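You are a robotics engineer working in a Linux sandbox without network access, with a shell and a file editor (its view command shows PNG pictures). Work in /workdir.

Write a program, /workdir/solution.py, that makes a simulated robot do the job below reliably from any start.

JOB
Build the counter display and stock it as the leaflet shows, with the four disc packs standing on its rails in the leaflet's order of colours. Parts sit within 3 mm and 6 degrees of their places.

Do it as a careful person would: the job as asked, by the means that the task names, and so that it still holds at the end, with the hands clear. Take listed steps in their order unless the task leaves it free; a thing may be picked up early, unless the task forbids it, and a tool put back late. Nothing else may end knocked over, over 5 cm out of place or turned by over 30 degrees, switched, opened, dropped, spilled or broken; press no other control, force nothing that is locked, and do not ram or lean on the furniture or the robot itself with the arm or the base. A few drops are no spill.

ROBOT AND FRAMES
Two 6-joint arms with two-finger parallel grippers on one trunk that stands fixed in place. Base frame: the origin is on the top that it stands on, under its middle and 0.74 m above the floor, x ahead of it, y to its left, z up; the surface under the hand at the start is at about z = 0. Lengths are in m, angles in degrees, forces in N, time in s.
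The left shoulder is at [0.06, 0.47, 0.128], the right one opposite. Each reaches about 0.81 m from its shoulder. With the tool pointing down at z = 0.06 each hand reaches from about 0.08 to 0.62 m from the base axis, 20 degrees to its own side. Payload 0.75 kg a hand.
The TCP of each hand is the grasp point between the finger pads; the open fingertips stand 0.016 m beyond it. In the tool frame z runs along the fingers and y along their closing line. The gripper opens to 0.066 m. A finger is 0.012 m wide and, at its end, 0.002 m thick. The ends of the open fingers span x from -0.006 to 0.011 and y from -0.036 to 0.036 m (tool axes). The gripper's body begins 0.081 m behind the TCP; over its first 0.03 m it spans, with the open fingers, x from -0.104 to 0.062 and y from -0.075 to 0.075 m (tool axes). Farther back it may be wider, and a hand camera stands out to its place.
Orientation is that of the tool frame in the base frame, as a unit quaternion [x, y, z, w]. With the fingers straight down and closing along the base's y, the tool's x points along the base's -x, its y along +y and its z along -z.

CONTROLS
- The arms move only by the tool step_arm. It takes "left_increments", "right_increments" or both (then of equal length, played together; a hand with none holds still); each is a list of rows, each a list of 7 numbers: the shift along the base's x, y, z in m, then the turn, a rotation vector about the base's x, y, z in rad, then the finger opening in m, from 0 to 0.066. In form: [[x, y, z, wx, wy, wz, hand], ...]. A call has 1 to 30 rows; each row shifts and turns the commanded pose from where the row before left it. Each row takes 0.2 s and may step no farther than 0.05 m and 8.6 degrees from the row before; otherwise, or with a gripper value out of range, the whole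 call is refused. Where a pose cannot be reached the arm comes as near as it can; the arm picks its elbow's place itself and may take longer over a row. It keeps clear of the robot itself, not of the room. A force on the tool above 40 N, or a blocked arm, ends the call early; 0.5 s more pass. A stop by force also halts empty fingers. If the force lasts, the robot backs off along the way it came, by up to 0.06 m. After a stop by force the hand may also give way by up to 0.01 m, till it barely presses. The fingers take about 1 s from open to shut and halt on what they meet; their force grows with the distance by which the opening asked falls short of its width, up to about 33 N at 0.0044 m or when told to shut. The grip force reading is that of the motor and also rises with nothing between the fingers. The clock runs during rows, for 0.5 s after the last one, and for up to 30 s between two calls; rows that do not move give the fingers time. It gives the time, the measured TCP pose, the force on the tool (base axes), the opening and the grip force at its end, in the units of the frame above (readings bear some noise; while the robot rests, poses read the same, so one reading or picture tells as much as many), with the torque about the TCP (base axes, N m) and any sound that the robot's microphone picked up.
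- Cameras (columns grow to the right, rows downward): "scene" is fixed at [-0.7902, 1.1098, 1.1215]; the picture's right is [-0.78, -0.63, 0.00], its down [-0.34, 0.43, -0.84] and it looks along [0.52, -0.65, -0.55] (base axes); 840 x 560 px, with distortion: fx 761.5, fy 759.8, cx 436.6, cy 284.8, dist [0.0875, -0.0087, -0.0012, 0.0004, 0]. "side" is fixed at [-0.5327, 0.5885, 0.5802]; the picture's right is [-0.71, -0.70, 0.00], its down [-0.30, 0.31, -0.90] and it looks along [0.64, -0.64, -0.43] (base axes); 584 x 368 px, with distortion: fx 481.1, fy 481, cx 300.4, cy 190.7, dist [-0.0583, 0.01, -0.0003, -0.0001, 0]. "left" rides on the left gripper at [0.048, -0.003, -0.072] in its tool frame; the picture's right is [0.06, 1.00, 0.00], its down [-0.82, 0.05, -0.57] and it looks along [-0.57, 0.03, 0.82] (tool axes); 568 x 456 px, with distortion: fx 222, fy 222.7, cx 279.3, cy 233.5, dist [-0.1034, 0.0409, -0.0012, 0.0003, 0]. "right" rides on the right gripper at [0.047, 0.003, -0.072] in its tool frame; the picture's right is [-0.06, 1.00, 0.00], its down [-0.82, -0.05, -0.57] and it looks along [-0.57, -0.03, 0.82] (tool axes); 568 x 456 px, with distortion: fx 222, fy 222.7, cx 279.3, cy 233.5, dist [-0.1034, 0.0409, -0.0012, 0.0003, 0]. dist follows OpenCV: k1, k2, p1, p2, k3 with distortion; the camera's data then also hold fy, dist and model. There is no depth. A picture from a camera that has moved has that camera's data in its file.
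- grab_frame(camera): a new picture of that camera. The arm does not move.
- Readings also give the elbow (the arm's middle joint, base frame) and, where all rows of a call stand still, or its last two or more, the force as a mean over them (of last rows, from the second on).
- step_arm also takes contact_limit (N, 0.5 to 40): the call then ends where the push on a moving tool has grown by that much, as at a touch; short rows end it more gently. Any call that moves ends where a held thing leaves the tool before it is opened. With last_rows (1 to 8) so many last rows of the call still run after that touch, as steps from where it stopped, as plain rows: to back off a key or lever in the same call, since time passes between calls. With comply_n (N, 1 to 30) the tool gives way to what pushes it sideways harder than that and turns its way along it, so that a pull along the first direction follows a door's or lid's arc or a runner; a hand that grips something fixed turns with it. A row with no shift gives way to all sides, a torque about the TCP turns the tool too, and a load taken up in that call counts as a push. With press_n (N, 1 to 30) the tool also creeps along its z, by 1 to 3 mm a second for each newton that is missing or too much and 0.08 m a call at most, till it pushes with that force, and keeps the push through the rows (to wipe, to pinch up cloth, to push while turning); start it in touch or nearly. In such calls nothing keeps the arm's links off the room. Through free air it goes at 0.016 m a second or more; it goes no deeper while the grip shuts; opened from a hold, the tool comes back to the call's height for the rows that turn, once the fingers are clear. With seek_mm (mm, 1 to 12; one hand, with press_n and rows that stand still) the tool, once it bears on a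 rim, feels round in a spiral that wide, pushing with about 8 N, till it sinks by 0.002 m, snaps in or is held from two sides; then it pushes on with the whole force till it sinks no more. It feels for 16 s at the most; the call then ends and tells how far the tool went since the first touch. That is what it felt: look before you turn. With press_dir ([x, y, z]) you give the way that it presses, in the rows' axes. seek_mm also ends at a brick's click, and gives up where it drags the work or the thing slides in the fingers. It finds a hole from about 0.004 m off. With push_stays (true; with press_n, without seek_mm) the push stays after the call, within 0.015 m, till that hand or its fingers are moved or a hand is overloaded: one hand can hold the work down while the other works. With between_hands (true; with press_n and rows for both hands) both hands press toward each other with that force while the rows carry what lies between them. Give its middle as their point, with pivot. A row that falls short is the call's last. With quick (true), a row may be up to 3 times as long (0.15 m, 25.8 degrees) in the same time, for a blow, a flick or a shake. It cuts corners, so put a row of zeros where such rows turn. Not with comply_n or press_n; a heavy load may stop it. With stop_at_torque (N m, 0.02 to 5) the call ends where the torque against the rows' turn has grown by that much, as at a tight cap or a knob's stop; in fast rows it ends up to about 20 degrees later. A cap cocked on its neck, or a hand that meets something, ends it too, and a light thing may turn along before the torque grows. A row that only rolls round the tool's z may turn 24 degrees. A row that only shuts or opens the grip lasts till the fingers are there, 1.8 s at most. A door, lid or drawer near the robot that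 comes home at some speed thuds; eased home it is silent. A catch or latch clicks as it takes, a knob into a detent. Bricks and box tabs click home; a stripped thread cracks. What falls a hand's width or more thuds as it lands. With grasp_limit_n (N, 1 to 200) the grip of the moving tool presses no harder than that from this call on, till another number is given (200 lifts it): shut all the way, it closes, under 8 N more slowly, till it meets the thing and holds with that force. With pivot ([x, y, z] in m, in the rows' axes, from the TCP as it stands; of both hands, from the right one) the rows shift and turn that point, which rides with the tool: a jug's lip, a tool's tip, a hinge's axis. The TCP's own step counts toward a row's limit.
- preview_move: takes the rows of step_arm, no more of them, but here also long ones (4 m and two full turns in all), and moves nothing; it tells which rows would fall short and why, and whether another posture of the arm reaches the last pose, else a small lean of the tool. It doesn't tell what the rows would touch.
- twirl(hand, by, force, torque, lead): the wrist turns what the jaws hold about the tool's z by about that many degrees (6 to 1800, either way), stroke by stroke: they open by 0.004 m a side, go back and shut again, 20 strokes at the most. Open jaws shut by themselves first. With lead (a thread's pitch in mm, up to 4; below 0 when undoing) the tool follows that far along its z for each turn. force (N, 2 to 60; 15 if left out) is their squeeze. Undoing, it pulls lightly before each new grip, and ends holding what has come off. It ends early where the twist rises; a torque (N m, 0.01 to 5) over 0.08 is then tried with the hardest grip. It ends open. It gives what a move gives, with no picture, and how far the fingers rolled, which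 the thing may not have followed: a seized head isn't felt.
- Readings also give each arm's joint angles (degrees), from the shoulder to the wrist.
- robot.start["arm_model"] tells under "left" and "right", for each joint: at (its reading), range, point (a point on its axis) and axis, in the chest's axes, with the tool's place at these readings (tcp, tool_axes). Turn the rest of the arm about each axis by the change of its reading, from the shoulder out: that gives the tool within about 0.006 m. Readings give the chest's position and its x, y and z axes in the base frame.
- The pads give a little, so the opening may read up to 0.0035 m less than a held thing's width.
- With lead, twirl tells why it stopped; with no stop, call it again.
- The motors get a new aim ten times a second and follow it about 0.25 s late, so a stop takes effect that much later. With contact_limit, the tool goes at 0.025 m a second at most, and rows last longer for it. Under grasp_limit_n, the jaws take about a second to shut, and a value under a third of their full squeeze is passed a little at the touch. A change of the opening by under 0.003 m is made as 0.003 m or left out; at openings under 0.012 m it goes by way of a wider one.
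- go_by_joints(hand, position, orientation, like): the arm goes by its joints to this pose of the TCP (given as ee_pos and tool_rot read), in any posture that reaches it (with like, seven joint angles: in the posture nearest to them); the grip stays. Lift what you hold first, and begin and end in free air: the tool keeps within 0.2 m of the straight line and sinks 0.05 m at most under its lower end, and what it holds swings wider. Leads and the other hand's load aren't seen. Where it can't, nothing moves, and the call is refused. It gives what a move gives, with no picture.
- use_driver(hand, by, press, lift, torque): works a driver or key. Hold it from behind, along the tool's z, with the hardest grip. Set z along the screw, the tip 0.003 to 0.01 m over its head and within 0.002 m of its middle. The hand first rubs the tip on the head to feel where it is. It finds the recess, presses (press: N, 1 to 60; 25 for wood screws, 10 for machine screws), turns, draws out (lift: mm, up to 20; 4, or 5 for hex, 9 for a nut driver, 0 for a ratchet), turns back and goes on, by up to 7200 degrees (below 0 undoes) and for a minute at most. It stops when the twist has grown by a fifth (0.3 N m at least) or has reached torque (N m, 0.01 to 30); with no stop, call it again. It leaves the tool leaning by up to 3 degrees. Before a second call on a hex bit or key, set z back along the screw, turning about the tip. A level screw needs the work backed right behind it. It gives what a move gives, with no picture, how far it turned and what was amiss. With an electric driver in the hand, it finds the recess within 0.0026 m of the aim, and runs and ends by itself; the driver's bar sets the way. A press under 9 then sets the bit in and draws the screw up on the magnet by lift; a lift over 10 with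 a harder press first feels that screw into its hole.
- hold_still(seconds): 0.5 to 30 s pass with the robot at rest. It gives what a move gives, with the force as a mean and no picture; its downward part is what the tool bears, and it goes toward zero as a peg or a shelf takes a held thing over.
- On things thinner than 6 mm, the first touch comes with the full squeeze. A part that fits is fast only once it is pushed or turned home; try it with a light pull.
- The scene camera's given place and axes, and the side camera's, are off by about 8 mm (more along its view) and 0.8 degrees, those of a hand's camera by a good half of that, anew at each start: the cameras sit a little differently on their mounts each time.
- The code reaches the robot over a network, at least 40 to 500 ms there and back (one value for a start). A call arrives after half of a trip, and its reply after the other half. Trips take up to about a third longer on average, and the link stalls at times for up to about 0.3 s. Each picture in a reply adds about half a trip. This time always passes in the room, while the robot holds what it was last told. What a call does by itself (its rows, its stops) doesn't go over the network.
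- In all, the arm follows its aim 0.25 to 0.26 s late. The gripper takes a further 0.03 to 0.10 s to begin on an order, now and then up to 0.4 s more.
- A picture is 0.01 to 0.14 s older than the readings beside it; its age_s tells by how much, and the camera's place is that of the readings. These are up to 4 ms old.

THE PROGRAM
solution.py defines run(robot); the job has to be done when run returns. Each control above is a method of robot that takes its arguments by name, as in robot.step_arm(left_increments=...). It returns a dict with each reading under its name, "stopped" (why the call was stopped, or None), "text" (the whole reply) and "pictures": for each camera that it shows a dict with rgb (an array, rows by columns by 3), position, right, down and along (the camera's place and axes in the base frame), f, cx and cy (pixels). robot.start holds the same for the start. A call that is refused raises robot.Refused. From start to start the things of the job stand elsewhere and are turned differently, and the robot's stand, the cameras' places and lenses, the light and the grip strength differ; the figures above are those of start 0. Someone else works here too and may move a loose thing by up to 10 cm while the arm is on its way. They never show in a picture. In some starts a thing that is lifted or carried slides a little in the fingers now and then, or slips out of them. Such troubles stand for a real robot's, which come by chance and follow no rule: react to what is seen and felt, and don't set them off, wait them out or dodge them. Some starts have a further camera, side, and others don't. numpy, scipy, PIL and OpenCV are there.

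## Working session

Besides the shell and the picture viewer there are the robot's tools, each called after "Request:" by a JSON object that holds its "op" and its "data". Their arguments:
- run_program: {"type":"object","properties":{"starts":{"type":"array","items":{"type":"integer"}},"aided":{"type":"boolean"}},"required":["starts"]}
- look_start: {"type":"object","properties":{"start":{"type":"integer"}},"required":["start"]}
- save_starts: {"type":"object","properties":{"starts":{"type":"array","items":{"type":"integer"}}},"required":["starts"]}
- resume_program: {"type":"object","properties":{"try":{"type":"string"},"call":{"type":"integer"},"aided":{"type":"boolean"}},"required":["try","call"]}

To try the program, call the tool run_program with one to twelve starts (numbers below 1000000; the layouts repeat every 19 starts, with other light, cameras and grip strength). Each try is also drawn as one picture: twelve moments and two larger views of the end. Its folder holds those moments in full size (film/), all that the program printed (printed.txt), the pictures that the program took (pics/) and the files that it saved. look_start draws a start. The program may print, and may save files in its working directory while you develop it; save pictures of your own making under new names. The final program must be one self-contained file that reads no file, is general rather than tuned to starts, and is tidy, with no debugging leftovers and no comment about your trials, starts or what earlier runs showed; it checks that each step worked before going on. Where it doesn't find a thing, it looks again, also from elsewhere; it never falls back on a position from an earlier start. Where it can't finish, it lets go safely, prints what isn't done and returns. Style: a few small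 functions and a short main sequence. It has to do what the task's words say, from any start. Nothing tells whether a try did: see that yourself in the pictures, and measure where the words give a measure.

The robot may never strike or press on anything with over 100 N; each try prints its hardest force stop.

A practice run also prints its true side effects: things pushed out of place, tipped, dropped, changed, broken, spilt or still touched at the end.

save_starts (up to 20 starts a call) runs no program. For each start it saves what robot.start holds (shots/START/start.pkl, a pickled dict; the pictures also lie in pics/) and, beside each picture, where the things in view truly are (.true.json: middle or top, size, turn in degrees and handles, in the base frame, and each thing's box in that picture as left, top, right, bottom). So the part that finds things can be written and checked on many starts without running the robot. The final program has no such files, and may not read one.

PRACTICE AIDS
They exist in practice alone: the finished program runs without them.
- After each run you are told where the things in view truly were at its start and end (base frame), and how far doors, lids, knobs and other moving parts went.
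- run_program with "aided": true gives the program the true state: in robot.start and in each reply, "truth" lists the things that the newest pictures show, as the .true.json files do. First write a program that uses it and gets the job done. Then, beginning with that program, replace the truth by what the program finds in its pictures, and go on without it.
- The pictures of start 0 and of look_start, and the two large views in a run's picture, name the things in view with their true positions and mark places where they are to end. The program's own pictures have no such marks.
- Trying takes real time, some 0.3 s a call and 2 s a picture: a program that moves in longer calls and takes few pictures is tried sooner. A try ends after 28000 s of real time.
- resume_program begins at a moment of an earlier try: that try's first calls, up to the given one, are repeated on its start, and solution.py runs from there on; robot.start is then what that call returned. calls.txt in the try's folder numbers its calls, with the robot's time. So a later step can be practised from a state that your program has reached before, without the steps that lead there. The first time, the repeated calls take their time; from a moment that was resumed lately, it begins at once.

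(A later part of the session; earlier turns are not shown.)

View /workdir/v/a.png

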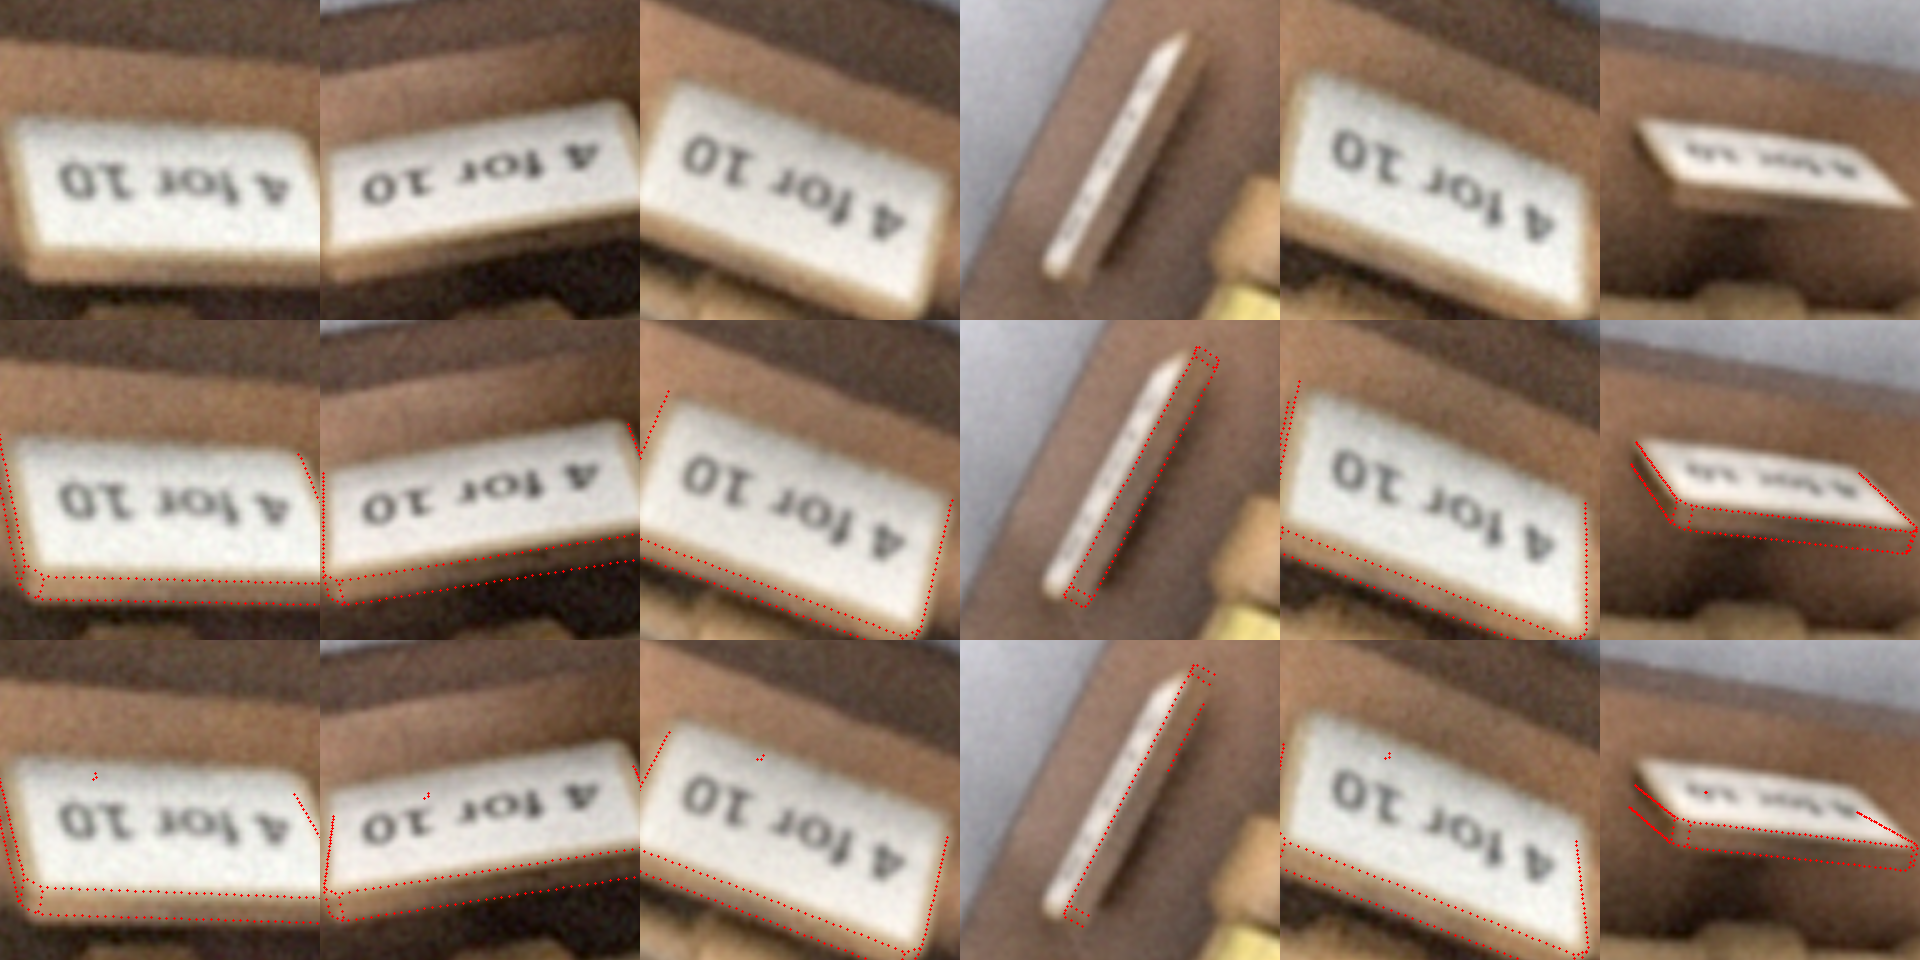

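```bash
cd /workdir && cat solution.py && wc -l src/*.py && cat src/j_handle.py
```

```text
import sys; sys.path.insert(0,'/workdir/dev')
from runner import *
def run(robot):
    n=int(os.getcwd().split('start')[-1])
    if n==99: misplace({-1,3,-6,7,9},n)
    if n==102: misplace({-2,-7,-9},n)
    if n==103: misplace({-4,-8,-10},n)
    if n in(104,105,106): droppy({104:{0,2,6},105:{1,3,9},106:{2,4,8}}[n],n)
    whole(robot,limit=11)
  191 src/a_geom.py
   57 src/b_parts.py
  174 src/c_vision.py
   58 src/d_kin.py
  208 src/e_arm.py
   50 src/f_calib.py
  183 src/g_find.py
  191 src/h_plan.py
  213 src/i_bench.py
  235 src/j_handle.py
  219 src/k_job.py
 1779 total


# ---------------------------------------------------------------- handling parts

LEAN = 12
PRESS = np.array([0, 0, -2.0])
# A tab's leading corners; how far it tips lengthwise; its depths and leans, and the depth that each must reach.
TABS = {SIDE: ([turn("z", a) @ shift(4.5, 0, -15) for a in (0, 180)], 0,
               [(4, LEAN, 1.5), (5, 0, 3), (10, 0, 7), (15, 0, 11)]),
        TAG: ([turn("z", -90) @ np.diag([1, s, 1, 1]) @ shift(2, 6.5, -15) for s in (1, -1)], 10,
              [(5, 8, 2), (8, 6, 3.5)])}
# The height at which a part meets its opening, and the half length and half width of that.
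OPENINGS = {RAIL: (21, 2.5, 3), DISC: (14, 3, 4), SIGN: (38, 1.4, 1.1)}


def show(T): return (offset(T) / spread(1, 1, 1, 1, 1, 1)).round(1)  #D
def close_on(arm, part, place, grip):
    """Slides the open fingers over a part and shuts them."""
    tool = place @ grip.tool
    arm.settle(tool @ shift(z=-32), 0.0015)
    arm.slide(tool, force=PRESS * (grip.flat and part.middle[2] < 0.06))
    arm.grasp(0.0)
    error = offset(inv(tool) @ arm.tool)
    print("      shut", show(inv(tool) @ arm.tool), arm.opening)  #D
    if not arm.holds(grip.width):
        arm.grasp(grip.loose)
        raise Trouble(f"the fingers missed the {part.name}")
    arm.load, arm.chosen, arm.grip, part.carrier = part, grip, grip.tool @ nudge(error * [1, 0, 1, 0, 1, 0]), None


def let_go(arm):
    """Takes the strain out of the arm, opens the fingers and draws them back."""
    arm.load, arm.side = None, np.zeros(6)
    arm.slide(arm.tool)
    away = arm.tool @ BACK
    arm.grasp(arm.chosen.snug)
    arm.slide(away)


def pick(bench, part, hold):
    """Grips a part where it stands and lifts it clear."""
    arm, grip = hold.arm, hold.grip
    bench.park(bench.other(arm))
    part.pose, arm.asked = hold.place, grip.loose
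    bench.travel(arm, arm.model.joints(part.pose @ grip.tool @ BACK))
    before = part.pose  #D
    pictures = [arm.look()]
    for thing, sizes in ((part.carrier or part, spread(4, 4, 0.5, 0.4, 0.4, 2)),
                         (part, spread(1.5, 1.5, 0.3, 1, 1, 1))):
        match = refine(pictures, bench.group(thing), sizes, bench.around(arm, *bench.group(thing)))
        print("   pick", thing.name, round(match, 2), show(inv(before) @ part.pose))  #D
        if match < FAIR:
            raise Missing(thing)
    close_on(arm, part, part.pose, grip)
    arm.slide(shift(z=HOVER[part.shape]) @ arm.tool, speed=0.5)


def see_grip(bench, arm, pictures):
    """Sees how the part lies in the fingers, searching wider where it seems to have slid."""
    part, best = arm.load, (0.0, np.eye(4))
    others = bench.without(part) + bench.hands()
    before = part.pose  #D
    for slack, handicap in ((1, 0), (3, 0.06), (8, 0.12)):
        sizes = spread(1.5 * slack, 1, 1.5 * slack, 1, 2.5 * slack, 1)
        motion, match, _ = align(pictures, [part], doubt(arm.tool @ shift(5, 0, 10), sizes), others)
        if match - handicap > best[0]:
            best = match - handicap, motion
        if best[0] > GOOD + 0.06:
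            break
    print("      grip", slack, round(best[0], 2), show(inv(before) @ best[1] @ part.pose))  #D
    if best[0] < FAIR:
        raise Trouble(f"the {part.name} was not seen in the fingers")
    part.pose = best[1] @ part.pose
    arm.grip = inv(part.pose) @ arm.tool


def see_display(bench, pictures):
    """Sees where the display stands, and corrects each picture's camera by what it shows of it."""
    display = bench.group(bench.base)
    frame = [thing for thing in display if thing.shape is not DISC]
    others = bench.without(*frame) + bench.hands()
    before = bench.base.pose  #D
    motion, match, _ = align(pictures, frame, doubt(bench.base.pose, spread(2, 2, 0.3, 0.1, 0.1, 1)), others)
    moved = [Thing(thing.name, thing.shape, motion @ thing.pose) for thing in frame]
    fits = [align([p], moved, doubt(p.camera, spread(1.3, 1.3, 1.3, 0.3, 0.3, 0.3)), others, 20) for p in pictures]
    print("      display", round(match, 2), show(inv(before) @ motion @ before), *[f"{m:.2f} {show(inv(before) @ T @ before)[:3]}" for T, m, _ in fits])  #D
    if max(match for _, match, _ in fits) < FAIR + 0.05:
        raise Missing(bench.base)
    move(display, motion)
    for picture, (error, match, _) in zip(pictures, fits):
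        if match > FAIR:
            picture.camera = inv(error) @ picture.camera
    return pictures


def hand_over(bench, giver, taker, place, likeness):
    """Passes the held part from one hold to the other at a place in the air."""
    part, grip = giver.arm.load, taker.grip
    bench.park(taker.arm)
    bench.travel(giver.arm, giver.arm.model.joints(place @ giver.arm.grip))
    taker.arm.asked = grip.loose
    bench.travel(taker.arm, taker.arm.model.joints(part.pose @ likeness @ grip.tool @ BACK))
    see_grip(bench, giver.arm, bench.look())
    close_on(taker.arm, part, part.pose @ likeness, grip)
    let_go(giver.arm)
    bench.park(giver.arm)


def lay_down(bench, arm):
    """Lowers the held part onto a free spot of the table and lets it go there."""
    things = bench.around(arm)
    for x, y, yaw in RANDOM.uniform((120, -350, -180), (480, 350, 180), (2000, 3)):
        tool = shift(x, y) @ turn("z", yaw) @ pose(arm.tool[:3, :3])
        points = carry(tool @ inv(arm.grip), arm.load.shape.points[::3])
        raised = pose(place=(0, 0, -points[:, 2].min()))
        tool, points = raised @ tool, carry(raised, points)
        if distance(points, things) > 0.025 and ease(arm, [(tool, WIDE), (tool @ BACK, WIDE)], things) > 0.2:
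            bench.travel(arm, arm.model.joints(shift(z=50) @ tool))
            arm.slide(tool, speed=0.5)
            return let_go(arm)
    raise Trouble(f"there is no room to lay the {arm.load.name} down")


def leaned(corner, tip, x=0, y=0, depth=0, lean=LEAN, yaw=0):
    """The pose, from its place, of a part that leans about a corner of its tab."""
    return (corner @ shift(x, y * tip / 10, 15 - depth) @ turn("z", yaw) @ turn("y", lean)
            @ turn("x", -tip * (lean == LEAN)) @ inv(corner))


def tuck_in(bench, arm, goal):
    """Leans a part so that a corner of its tab finds the slot, draws that corner to the wall and rights the part."""
    corners, tip, stages = TABS[arm.load.shape]

    def at(*stage):
        return goal @ leaned(corner, tip, *stage) @ arm.grip

    def where(t):  #D
        print("      " + t, show(inv(corner) @ shift(z=-15) @ inv(goal) @ arm.load.pose @ corner))  #D

    scores = []
    for corner in corners:
        scores.append(ease(arm, [(at(0, 0, depth), arm.opening) for depth in (4, -4)], bench.around(arm)))
    corner = corners[np.argmax(scores)]
    drag = PRESS + (goal @ corner)[:3, :2] @ [1.5, tip / 10]
    arm.settle(at(-2.5, -4, -5), 0.0015)
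    arm.slide(at(-2.5, -4, 2), speed=0.5, force=PRESS)
    where("down")  #D
    arm.slide(*[at(*xy, 3) for xy in np.linspace((-2.5, -4), (0.3, 0.5), 6)], force=drag)
    where("drag")  #D
    arm.slide(*[at(0.3, 0.5, 4, LEAN, yaw) for yaw in (1, 2, 0, -2, 0, 1, -1, 0)], force=drag)
    where("yaw")  #D
    for depth, lean, needed in stages:
        arm.slide(at(0.3, 0, depth, lean), force=PRESS + (drag - PRESS) * (lean > 6))
        where("deeper")  #D
        if (inv(goal) @ arm.load.pose @ corner)[2, 3] > -needed * MM:
            return False
    return True


def feel_in(arm, goal):
    """Lowers a part step by step; where a push does not help, it is lifted and tried where the opening may still be."""
    def at(z, yaw=0):
        return goal @ shift(*(aim + bias), z) @ turn("z", yaw) @ arm.grip

    def reached():
        return (inv(goal) @ arm.load.pose)[:3, 3] / MM

    height, *window = OPENINGS[arm.load.shape]
    spots = np.stack(np.meshgrid(*[np.arange(-4, 4.01, 0.1)] * 2), -1)
    chance, aim, bias = np.exp(-0.5 * ((spots / 1.3) ** 2).sum(2)), np.zeros(2), np.zeros(2)
    arm.settle(at(height))
    for left in range(height // 5 + 8, -1, -1):
        target = max(height - 5, -2)
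        arm.slide(at(target), speed=0.7)
        *landed, height = reached()
        print("      feel", aim.round(1), show(inv(goal) @ arm.load.pose))  #D
        if height > max(target, 0) + 2.5:
            arm.slide(*[at(target, yaw) for yaw in (0, 0.6, -0.6, 0)], force=2 * PRESS)
            height = reached()[2]
            print("      push", aim.round(1), show(inv(goal) @ arm.load.pose))  #D
        if not left or height < 2.5 and (arm.load.shape is not DISC or abs(reached()[0]) < 1):
            break
        bias = np.clip(bias + 0.35 * (aim - landed), -2.5, 2.5)
        if height < 2.5:
            aim = np.zeros(2)
        elif height > target + 2.5:
            for tried, weight in ((landed, 0.85), (aim, 0.15)):
                chance *= 1 - weight * np.exp(-0.5 * (((spots - tried) / window) ** 2).sum(2))
            aim = spots.reshape(-1, 2)[cv2.GaussianBlur(chance, (0, 0), 7 * window[0], None, 7 * window[1]).argmax()]
        else:
            continue
        arm.slide(shift(z=2.5) @ arm.tool, at(height + 2.5))
        height += 1
    arm.slide(goal @ shift(*reached()[:2], max(height - 2.5, 0)) @ arm.grip, force=PRESS)


def miss(part, goal):
    """How far the farthest point of a part lies from where it belongs."""
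    points = carry(inv(goal) @ part.pose, part.shape.points[::5])
    return np.abs(part.shape.distance(points)).max()


def insert(bench, arm, place):
    """Tries to put the held part in; returns whether it can be let go, which for the tag is half in."""
    part = arm.load
    if part.shape not in TABS:
        feel_in(arm, bench.base.pose @ place)
    elif not tuck_in(bench, arm, bench.base.pose @ place):
        return False
    elif part.shape is TAG:
        return True
    see_grip(bench, arm, see_display(bench, bench.look()))
    goal = bench.base.pose @ place
    print("   set", part.name, show(inv(goal) @ part.pose), round(miss(part, goal) / MM, 1))  #D
    return miss(part, goal) < 0.004 and (part.shape is not DISC or abs((inv(goal) @ part.pose)[0, 3]) < 0.0018)


def set_in(bench, arm, place):
    """Sets the held part into its place on the base while the other hand's camera watches."""
    part, base, hover = arm.load, bench.base, shift(z=HOVER[arm.load.shape])
    tool = base.pose @ place @ entry(part.shape) @ arm.grip
    corners, tip, _ = TABS.get(part.shape, ([], 0, []))
    ahead = [tool, tool @ BACK] + [base.pose @ place @ leaned(corner, tip) @ arm.grip for corner in corners]
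    swept = [thing for T in ahead for thing in arm.body(arm.model.joints(T), arm.chosen.snug)]
    bench.park(bench.other(arm))
    bench.travel(arm, arm.model.joints(hover @ tool))
    for choice in (120, 20, 20):
        bench.watch(bench.other(arm), [part], choice, swept)
        see_grip(bench, arm, see_display(bench, bench.look()))
        if insert(bench, arm, place):
            let_go(arm)
            part.pose = base.pose @ place
            return
        arm.slide(pose(place=[0, 0, (hover @ base.pose @ place)[2, 3] - part.pose[2, 3]]) @ arm.tool, speed=0.5)
    raise Trouble(f"the {part.name} did not go in")
```

```bash
cd /workdir && cat src/k_job.py src/i_bench.py
```

```text
# ---------------------------------------------------------------- the job

# No point of a part that is done may be seen farther than this from its place.
SEATED = 0.0027


class Step:
    """A step of the leaflet: a place on the base, the parts that may go there, and the one seen to sit there."""

    def __init__(self, parts, place):
        self.parts, self.place, self.part = parts, place, None


def leaflet_steps(bench, order):
    """Sides, rails, packs, sign and tag, in the leaflet's order."""
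    ends = sorted((shift(-97), shift(97)), key=lambda place: (bench.base.pose @ place)[1, 3])
    packs = sorted(bench.named("pack"), key=lambda pack: order.index(pack.colour))
    return [*[Step(bench.named("side"), place) for place in ends],
            *[Step(bench.named("rail"), shift(0, y, 20)) for y in (14, -34)],
            *[Step([pack], shift(41.5 * (i - 1.5), -10, 51)) for i, pack in enumerate(packs)],
            Step(bench.named("sign"), shift(0, 50, 78)), Step(bench.named("tag"), shift(0, -61.7, 0))]


def spare_parts(bench, step):
    """The parts that are left for a step, or the one that is in a hand for it."""
    held = [arm.load for arm in bench.arms if arm.load]
    return held or [part for part in step.parts if part.carrier is not bench.base]


def best_drag(bench):
    """A hold on the base and a path to where all parts can be set in, if they cannot where it lies."""
    base, jobs = bench.base, []
    for i, step in enumerate(bench.steps):
        part = ([part for part in step.parts if part.carrier is not base] or [None])[-1]
        if not step.part and part.shape in (SIDE, SIGN, TAG):
            jobs.insert(0 if part.shape is TAG else len(jobs), (
                part, step.place, holds(bench.arms, part, part.pose, bench.without(part), False),
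                [(earlier.parts[0].shape, earlier.place) for earlier in bench.steps[:i]]))
    things = bench.without(*bench.group(base), *[arm.load for arm in bench.arms])
    best = workability(bench.arms, base.pose, jobs, things), None, None
    print("   workability", round(best[0], 2))  #D
    if best[0] < 0.15:
        handles = sorted(holds(bench.free, base, base.pose, bench.without(base), False), key=lambda hold: hold.score)
        for hold in {(hold.arm, hold.grip.tool[0, 3] > 0): hold for hold in handles}.values():
            for path in drags(base, hold, things)[::4]:
                handicap = 1 + 0.05 * len(path)
                score = workability(bench.arms, path[-1], jobs, things, best[0] * handicap) / handicap
                best = max(best, (score, hold, path), key=lambda entry: entry[0])
        print("   drag", round(best[0], 2), best[1] and (best[1].arm.name, len(best[2]), best[2][-1][:2, 3].round(3), round(heading(best[2][-1]))))  #D
    return best[1:]


def release_base(bench, arm):
    """Lets go of the base, which lies flat with all that is built on it."""
    base = bench.base
    base.pose = shift(*base.pose[:2, 3] / MM, 22) @ turn("z", heading(base.pose))
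    for step in bench.steps:
        if step.part:
            step.part.pose = base.pose @ step.place
    let_go(arm)


def place_base(bench):
    """Drags the base, by the wall beside an empty slot, to where the hands reach all of it."""
    hold, path = (None, None) if bench.steps[1].part else best_drag(bench)
    if hold:
        arm, base, display = hold.arm, bench.base, bench.group(bench.base)
        pick(bench, base, hold)
        for place in path:
            tool = place @ arm.grip
            arm.slide(tool, speed=0.7, force=2 * unit(tool[:3, 3] - arm.tool[:3, 3]))
        release_base(bench, arm)
        if refine(bench.tour(arm, [base.middle], (0.22, 0.3), 2), display, 2 * FLAT, bench.without(*display)) < FAIR:
            raise Missing(base)


def inspect(bench, steps, parts):
    """Looks closely with each free hand, again while in doubt; a step is done only if its part sits in its place."""
    pictures, doubtful = [], list(zip(steps, parts))
    for choice in (120, 20, 20):
        for arm in bench.free:
            bench.rest()
            bench.watch(arm, [part for _, part in doubtful], choice)
            pictures.append(arm.look())
        bench.rest()
        see_display(bench, pictures)
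        unseen = []
        for step, part in doubtful:
            step.part, part.carrier, goal = None, None, bench.base.pose @ step.place
            match = refine(pictures, [part], spread(2, 2, 3, 2, 2, 2), bench.without(part))
            print("   inspected", part.name, round(match, 2), show(inv(goal) @ part.pose), round(miss(part, goal) / MM, 1))  #D
            if match < FAIR:
                unseen.append(part)
            elif miss(part, goal) < SEATED:
                step.part, part.carrier, part.pose = part, bench.base, goal
        doubtful = [(step, part) for step, part in doubtful if not step.part]
        if not doubtful:
            return
    if unseen:
        raise Missing(unseen[0])


def fit(bench, step):
    """Brings the handiest of a step's parts, or one that has fallen, to its place, and looks at it there."""
    goal, options = bench.base.pose @ step.place, []
    for part in spare_parts(bench, step):
        if miss(part, goal) < SEATED and len(bench.free) == 2:
            return inspect(bench, [step], [part])
        things = bench.without(part)
        picks, sets = holds(bench.arms, part, part.pose, things, False), holds(bench.arms, part, goal, things, True)
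        options.append((plan(picks, sets, part, things), picks, sets, part, things))
    way, picks, sets, part, things = max(options, key=lambda option: option[0].score * (1 if option[3].carrier else 20))
    if way.score <= 0.01:
        way = relay(bench.arms, picks, sets, part, things) or way
    if not way.first:
        raise Trouble(f"there is no way to grip the {part.name} and set it in")
    print(f"{part.name:5} {way.score:.2f}", *[f"{h.arm.name} {h.score:.2f} grip {GRIPS[part.shape].index(h.grip)}" for h in way[1:3]], "HANDOVER" if way.meeting else "", len(picks), len(sets))  #D
    place = None if way.last.place is None else inv(bench.base.pose) @ way.last.place
    if not way.first.arm.load:
        pick(bench, part, way.first)
    if way.meeting:
        hand_over(bench, way.first, way.last, *way.meeting)
    if place is not None:
        set_in(bench, way.last.arm, place)
        inspect(bench, [step], [part])


def inspect_loose(bench):
    """Looks again at the parts that only rest in their places and may have been knocked."""
    loose = [step for step in bench.steps if step.part and step.part.shape in (DISC, SIGN)]
    if loose:
        inspect(bench, loose, [step.part for step in loose])


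def build(bench):
    """Does the steps in their order, until a last look at the loose parts finds none left to do."""
    place_base(bench)
    for count in range(24):
        if count == 0 or all(step.part for step in bench.steps):
            inspect_loose(bench)
        todo = [step for step in bench.steps if not step.part]
        if not todo:
            return
        for arm in bench.arms:
            if arm.load and arm.load not in todo[0].parts:
                lay_down(bench, arm)
        fit(bench, todo[0])
    raise Trouble("a part does not stay in its place")


def withdraw(bench):
    """Gets the hands clear after a trouble; returns what they no longer hold."""
    held = {arm.load for arm in bench.arms if arm.load}
    for arm in bench.arms:
        with contextlib.suppress(Trouble):
            arm.grasp(arm.asked)
        if arm.load is bench.base:
            release_base(bench, arm)
        elif arm.load and not arm.holds(arm.chosen.width):
            arm.load.pose, arm.load = shift(z=-500) @ arm.load.pose, None
    if bench.arms[0].load and bench.arms[0].load is bench.arms[1].load:
        let_go(bench.arms[0])
    for arm in bench.arms:
        away = shift(z=30) @ arm.tool if arm.load else arm.tool @ BACK
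        if arm.clearance(arm.joints, arm.opening, bench.around(arm)) < 0.02 and margin(arm.model.joints(away)) > 2:
            arm.slide(away, speed=0.5)
    bench.rest()
    for arm in bench.arms:
        arm.anchor()
    return list(held - {arm.load for arm in bench.arms})


def recover(bench, trouble):
    """Withdraws the hands and finds again whatever is not where it was."""
    for thing in set(withdraw(bench) + ([trouble.thing] if isinstance(trouble, Missing) else [])):
        thing.carrier = None
        bench.lost.append(bench.group(thing))
    if bench.lost:
        search(bench, [picture for group in bench.lost for picture in bench.circle(group[0].middle, 5)], 0.25)


def persevere(bench):
    """Builds the display, starting afresh from how things stand after each trouble."""
    trouble = None
    for _ in range(12):
        try:
            if trouble:
                print(f"Looking again, as {trouble}.")
                recover(bench, trouble)
            return build(bench)
        except Trouble as new:
            trouble = new
    raise trouble


def give_up(bench, reason):
    """Empties and parks the hands, and tells what is not done."""
    with contextlib.suppress(Trouble):
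        withdraw(bench)
    for arm in bench.arms:
        with contextlib.suppress(Trouble):
            if arm.load:
                lay_down(bench, arm)
            bench.park(arm)
    missing = [step.parts[0].name for step in bench.steps if not step.part] if bench.steps else ["all parts"]
    print(f"Not finished, as {reason}. Not in place: {', '.join(missing) or 'none, but the last look failed'}.")


def run(robot):
    bench = Bench(robot)
    try:
        order = take_stock(bench)
        bench.steps = leaflet_steps(bench, order)
        persevere(bench)
        print("The display is built and stocked:", ", ".join(order))
    except Exception as reason:
        give_up(bench, reason)


# ---------------------------------------------------------------- the bench and what is on it

# The space in which a thing that is not yet found may stand, and where the cameras look: first, and to either side.
UNKNOWN = Thing("unknown", Shape(None, slab("xyz", 0, 145, -100, 720, -700, 700),
                                 slab("xyz", 0, 270, 450, 720, -700, 700), step=500), np.eye(4))
MIDDLE = (0.29, 0.01, 0)
SPOTS = ((0.5, 0, 0.1), (0.46, 0.28, 0), (0.3, 0.38, 0), (0.15, 0.25, 0), (0.14, 0, 0))


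class Bench:
    """The arms, the things around them, the groups of these that are still to be found, and the job's steps."""

    def __init__(self, robot):
        self.arms = []
        self.arms += [Arm(robot, "left", 470, self.arms), Arm(robot, "right", -470, self.arms)]
        self.tent = Thing("leaflet's back", TENT, shift(z=-500))
        self.fixed = [Thing("mast", MAST, np.eye(4)), Thing("wall", WALL, np.eye(4)), self.tent,
                      Thing("stand", STAND, shift(60, 470)), Thing("stand", STAND, shift(60, -470))]
        self.things = [Thing("base", BASE, shift(z=22))]
        self.lost, self.steps = [[self.base]], []

    @property
    def base(self):
        return self.things[0]

    @property
    def free(self):
        return [arm for arm in self.arms if not arm.load]

    def look(self):
        return [arm.look() for arm in self.arms]

    def other(self, arm):
        return self.arms[arm is self.arms[0]]

    def named(self, name):
        return [thing for thing in self.things if thing.name == name]

    def group(self, carrier):
        return [carrier] + [thing for thing in self.things if thing.carrier is carrier]

    def hands(self):
        return [thing for arm in self.arms for thing in arm.body(arm.joints, arm.opening)]

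    def without(self, *left_out):
        """All things whose place is known, but for these."""
        return [thing for thing in self.things + self.fixed if thing not in sum(self.lost, list(left_out))]

    def unknown(self):
        """The space to keep out of while something may be anywhere."""
        return [UNKNOWN] if self.lost else []

    def around(self, arm, *left_out):
        """All that one arm has to keep clear of, and that may hide something from its camera."""
        other = self.other(arm)
        return self.without(arm.load, *left_out) + other.body(other.joints, other.opening)

    def travel(self, arm, joints):
        """Takes an arm and its load to these joint angles, clear of everything."""
        things = self.around(arm) + self.unknown()
        load = carry(inv(arm.grip), arm.load.shape.points[::4]) if arm.load else np.zeros((0, 3))
        arm.trim = np.zeros(6)
        arm.follow(arm.route(arm.joints, joints, lambda q: arm.clearance(q, max(arm.opening, arm.asked), things, load)),
                   0.6 if arm.load else 1.0, rest=3)

    def park(self, arm):
        if np.abs(arm.joints - arm.home).max() > 5:
            self.travel(arm, arm.home)

    def rest(self):
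        """Parks both arms; one that the other has boxed in goes second."""
        for arm in self.arms:
            with contextlib.suppress(Trouble):
                self.park(arm)
        for arm in self.arms:
            self.park(arm)

    def views(self, arm, target, distances, count, avoid=()):
        """Joint angles, drawn at random, at which the hand is in the clear and its camera faces the target."""
        found, things = [], self.around(arm) + self.unknown() + list(avoid)
        for _ in range(40 * count):
            yaw, pitch, roll, far = RANDOM.uniform((-180, -30, -20, distances[0]), (180, 45, 20, distances[1]))
            tool = turn("z", yaw) @ turn("y", -pitch) @ turn("x", roll) @ DOWN
            tool[:3, 3] = target - tool[:3, :3] @ (arm.mount[:3, 3] + far * np.array([-0.35, 0, 0.94]))
            joints = arm.model.joints(tool)
            if len(found) < count and margin(joints) > 10 and arm.clearance(joints, WIDE, things) > 0.025:
                found.append(joints)
        return found

    def tour(self, arm, targets, distances, each):
        """Pictures of each target from postures that differ as much as may be."""
        self.park(self.other(arm))
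        stops, pictures, arm.asked = [], [], WIDE
        for target in targets:
            choice, chosen = np.array(self.views(arm, np.array(target), distances, 12 * each)), [0]
            while len(chosen) < min(each, len(choice)):
                chosen.append(norm((choice[:, None] - choice[chosen]) * [1, 1, 1, 1, 1, 0.5], axis=2).min(1).argmax())
            stops += [choice[i] for i in chosen if i < len(choice)]
        while stops:
            joints = stops.pop(np.argmin([np.abs((q - arm.joints) / [1, 1, 1, 2, 2, 2]).max() for q in stops]))
            try:
                self.travel(arm, joints)
                pictures.append(arm.look())
            except Trouble as trouble:
                print(f"A view was left out: {trouble}.")
        return pictures

    def survey(self, spots):
        """Pictures of these spots on the left, and of their mirror images on the right."""
        return [picture for arm in self.free for picture in self.tour(
            arm, np.array(spots) * [1, np.sign(arm.shoulder[1, 3]), 1], (0.27, 0.36), 2)]

    def circle(self, target, each):
        """Pictures of one spot from all around, by each free hand."""
        return [picture for arm in self.free for picture in self.tour(arm, [(*target[:2], 0.02)], (0.22, 0.34), each)]

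    def watch(self, arm, things, choice, avoid=()):
        """Brings a hand's camera to the one of so many views that tells most about these things."""
        others, prior = self.around(arm, *things), inv(doubt(things[0].pose, LOOSE))

        def worth(joints):
            pixels, _, rates = edge_terms(View(arm, joints, WIDE), things, others, 2000)
            rates = rates[np.unique(pixels // 4, axis=0, return_index=True)[1]]
            return np.linalg.slogdet(rates.T @ rates / 4 + prior)[1]

        arm.asked, middle = WIDE, np.mean([thing.middle for thing in things], 0)
        for joints in sorted(self.views(arm, middle, (0.15, 0.28), choice, avoid), key=worth)[::-1][:3]:
            with contextlib.suppress(Trouble):
                return self.travel(arm, joints)


def get_bearings(bench):
    """Finds the base, and from it the arms' errors; returns the pictures."""
    for arm in bench.arms:
        bench.park(arm)
        arm.anchor()
    base, target = bench.base, MIDDLE
    for _ in range(4):
        pictures = bench.circle(target, 7)
        for arm in bench.arms:
            arm.tone = table_tone([picture for picture in pictures if picture.arm is arm])
        base.pose = propose(vote(pictures), [base], [shift(z=22)], FLAT)[0][0]
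        if calibrate(bench.arms, base, pictures):
            return pictures
        target = base.middle
    raise Trouble("the base was not found")


def supplies():
    """The other things of the job in groups that stand together, each with its carrier first."""
    def carried(carrier, *parts):
        return [carrier] + [Thing(name, shape, place, carrier=carrier) for name, shape, place in parts]

    leaning = shift(z=5) @ turn("x", -29.3)
    return [carried(Thing("plan", PLAN, leaning), ("leaflet", LEAFLET, leaning)),
            carried(Thing("rack", RACK, shift(z=20)),
                    ("side", SIDE, shift(-55, 0, 20)), ("side", SIDE, shift(0, 0, 20)), ("tag", TAG, shift(52, 0, 20))),
            carried(Thing("sign rest", SIGN_REST, np.eye(4)), ("sign", SIGN, shift(z=5))),
            carried(Thing("rail rest", RAIL_REST, np.eye(4)),
                    ("rail", RAIL, shift(0, -26, 19)), ("rail", RAIL, shift(0, 26, 19))),
            [Thing("pack rest", PACK_REST, np.eye(4))],
            *[[Thing("pack", DISC, shift(z=35), colour)] for colour in PACK_COLOURS]]


LYING = {SIDE: [turn("y", angle) for angle in (0, 90, -90)], RAIL: [np.eye(4)], DISC: [np.eye(4), turn("y", 90)],
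         SIGN: [np.eye(4), turn("x", 90)], TAG: [turn("x", 90), *[turn("y", angle) for angle in (0, 90, 180)]]}


def ways_to_lie(thing):
    """The heights and leans at which a thing may have come to rest, and how loosely these are meant."""
    if thing.shape not in LYING:
        return [thing.pose], FLAT
    ways = []
    for way, lean, floor, _ in itertools.product(LYING[thing.shape], (0, 10, 25), (0, 0, 0.02), range(40)):
        way = nudge(spread(0, 0, 0, lean, lean, 0) * RANDOM.normal(size=6)) @ way
        ways.append(pose(place=(0, 0, floor - carry(way, thing.shape.points)[:, 2].min())) @ way)
    return ways, LOOSE


def search(bench, pictures, reach=1.0):
    """Finds all that is lost, first within reach of where it was; looks again from elsewhere for what does not show."""
    for attempt in range(3):
        if attempt:
            pictures = bench.survey((MIDDLE, *SPOTS)) + (pictures if attempt > 1 else [])
        votes = None
        for group in list(bench.lost):
            if votes is None:
                votes = vote(pictures, bench.without(*bench.fixed))
                erase(votes, bench.without())
            near = norm(CENTRES[:, :2] - group[0].middle[:2], axis=1, keepdims=True) < reach + attempt
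            if find(pictures, votes * near, group, *ways_to_lie(group[0]), bench.without(*bench.fixed)) > FAIR + 0.05:
                bench.lost.remove(group)
                erase(votes, group)
                if group[0].shape is PLAN:
                    bench.tent.pose, votes = group[0].pose @ turn("x", 29.3) @ shift(z=-5), None
        if not bench.lost:
            return pictures
    raise Trouble("not found: " + ", ".join(group[0].name for group in bench.lost))


def take_stock(bench):
    """Finds all the things of the job; returns the leaflet's order of colours."""
    pictures = get_bearings(bench)
    bench.lost = supplies()
    bench.things += sum(bench.lost, [])
    pictures, panel = search(bench, pictures + bench.survey(SPOTS)), bench.named("plan")[0]
    for _ in range(3):
        with contextlib.suppress(Trouble):
            return read_order(pictures, panel, bench.without(*bench.group(panel)))
        pictures = [picture for arm in bench.arms for picture in bench.tour(arm, [panel.middle], (0.18, 0.3), 3)]
    raise Trouble("the leaflet's order of colours could not be read")
```

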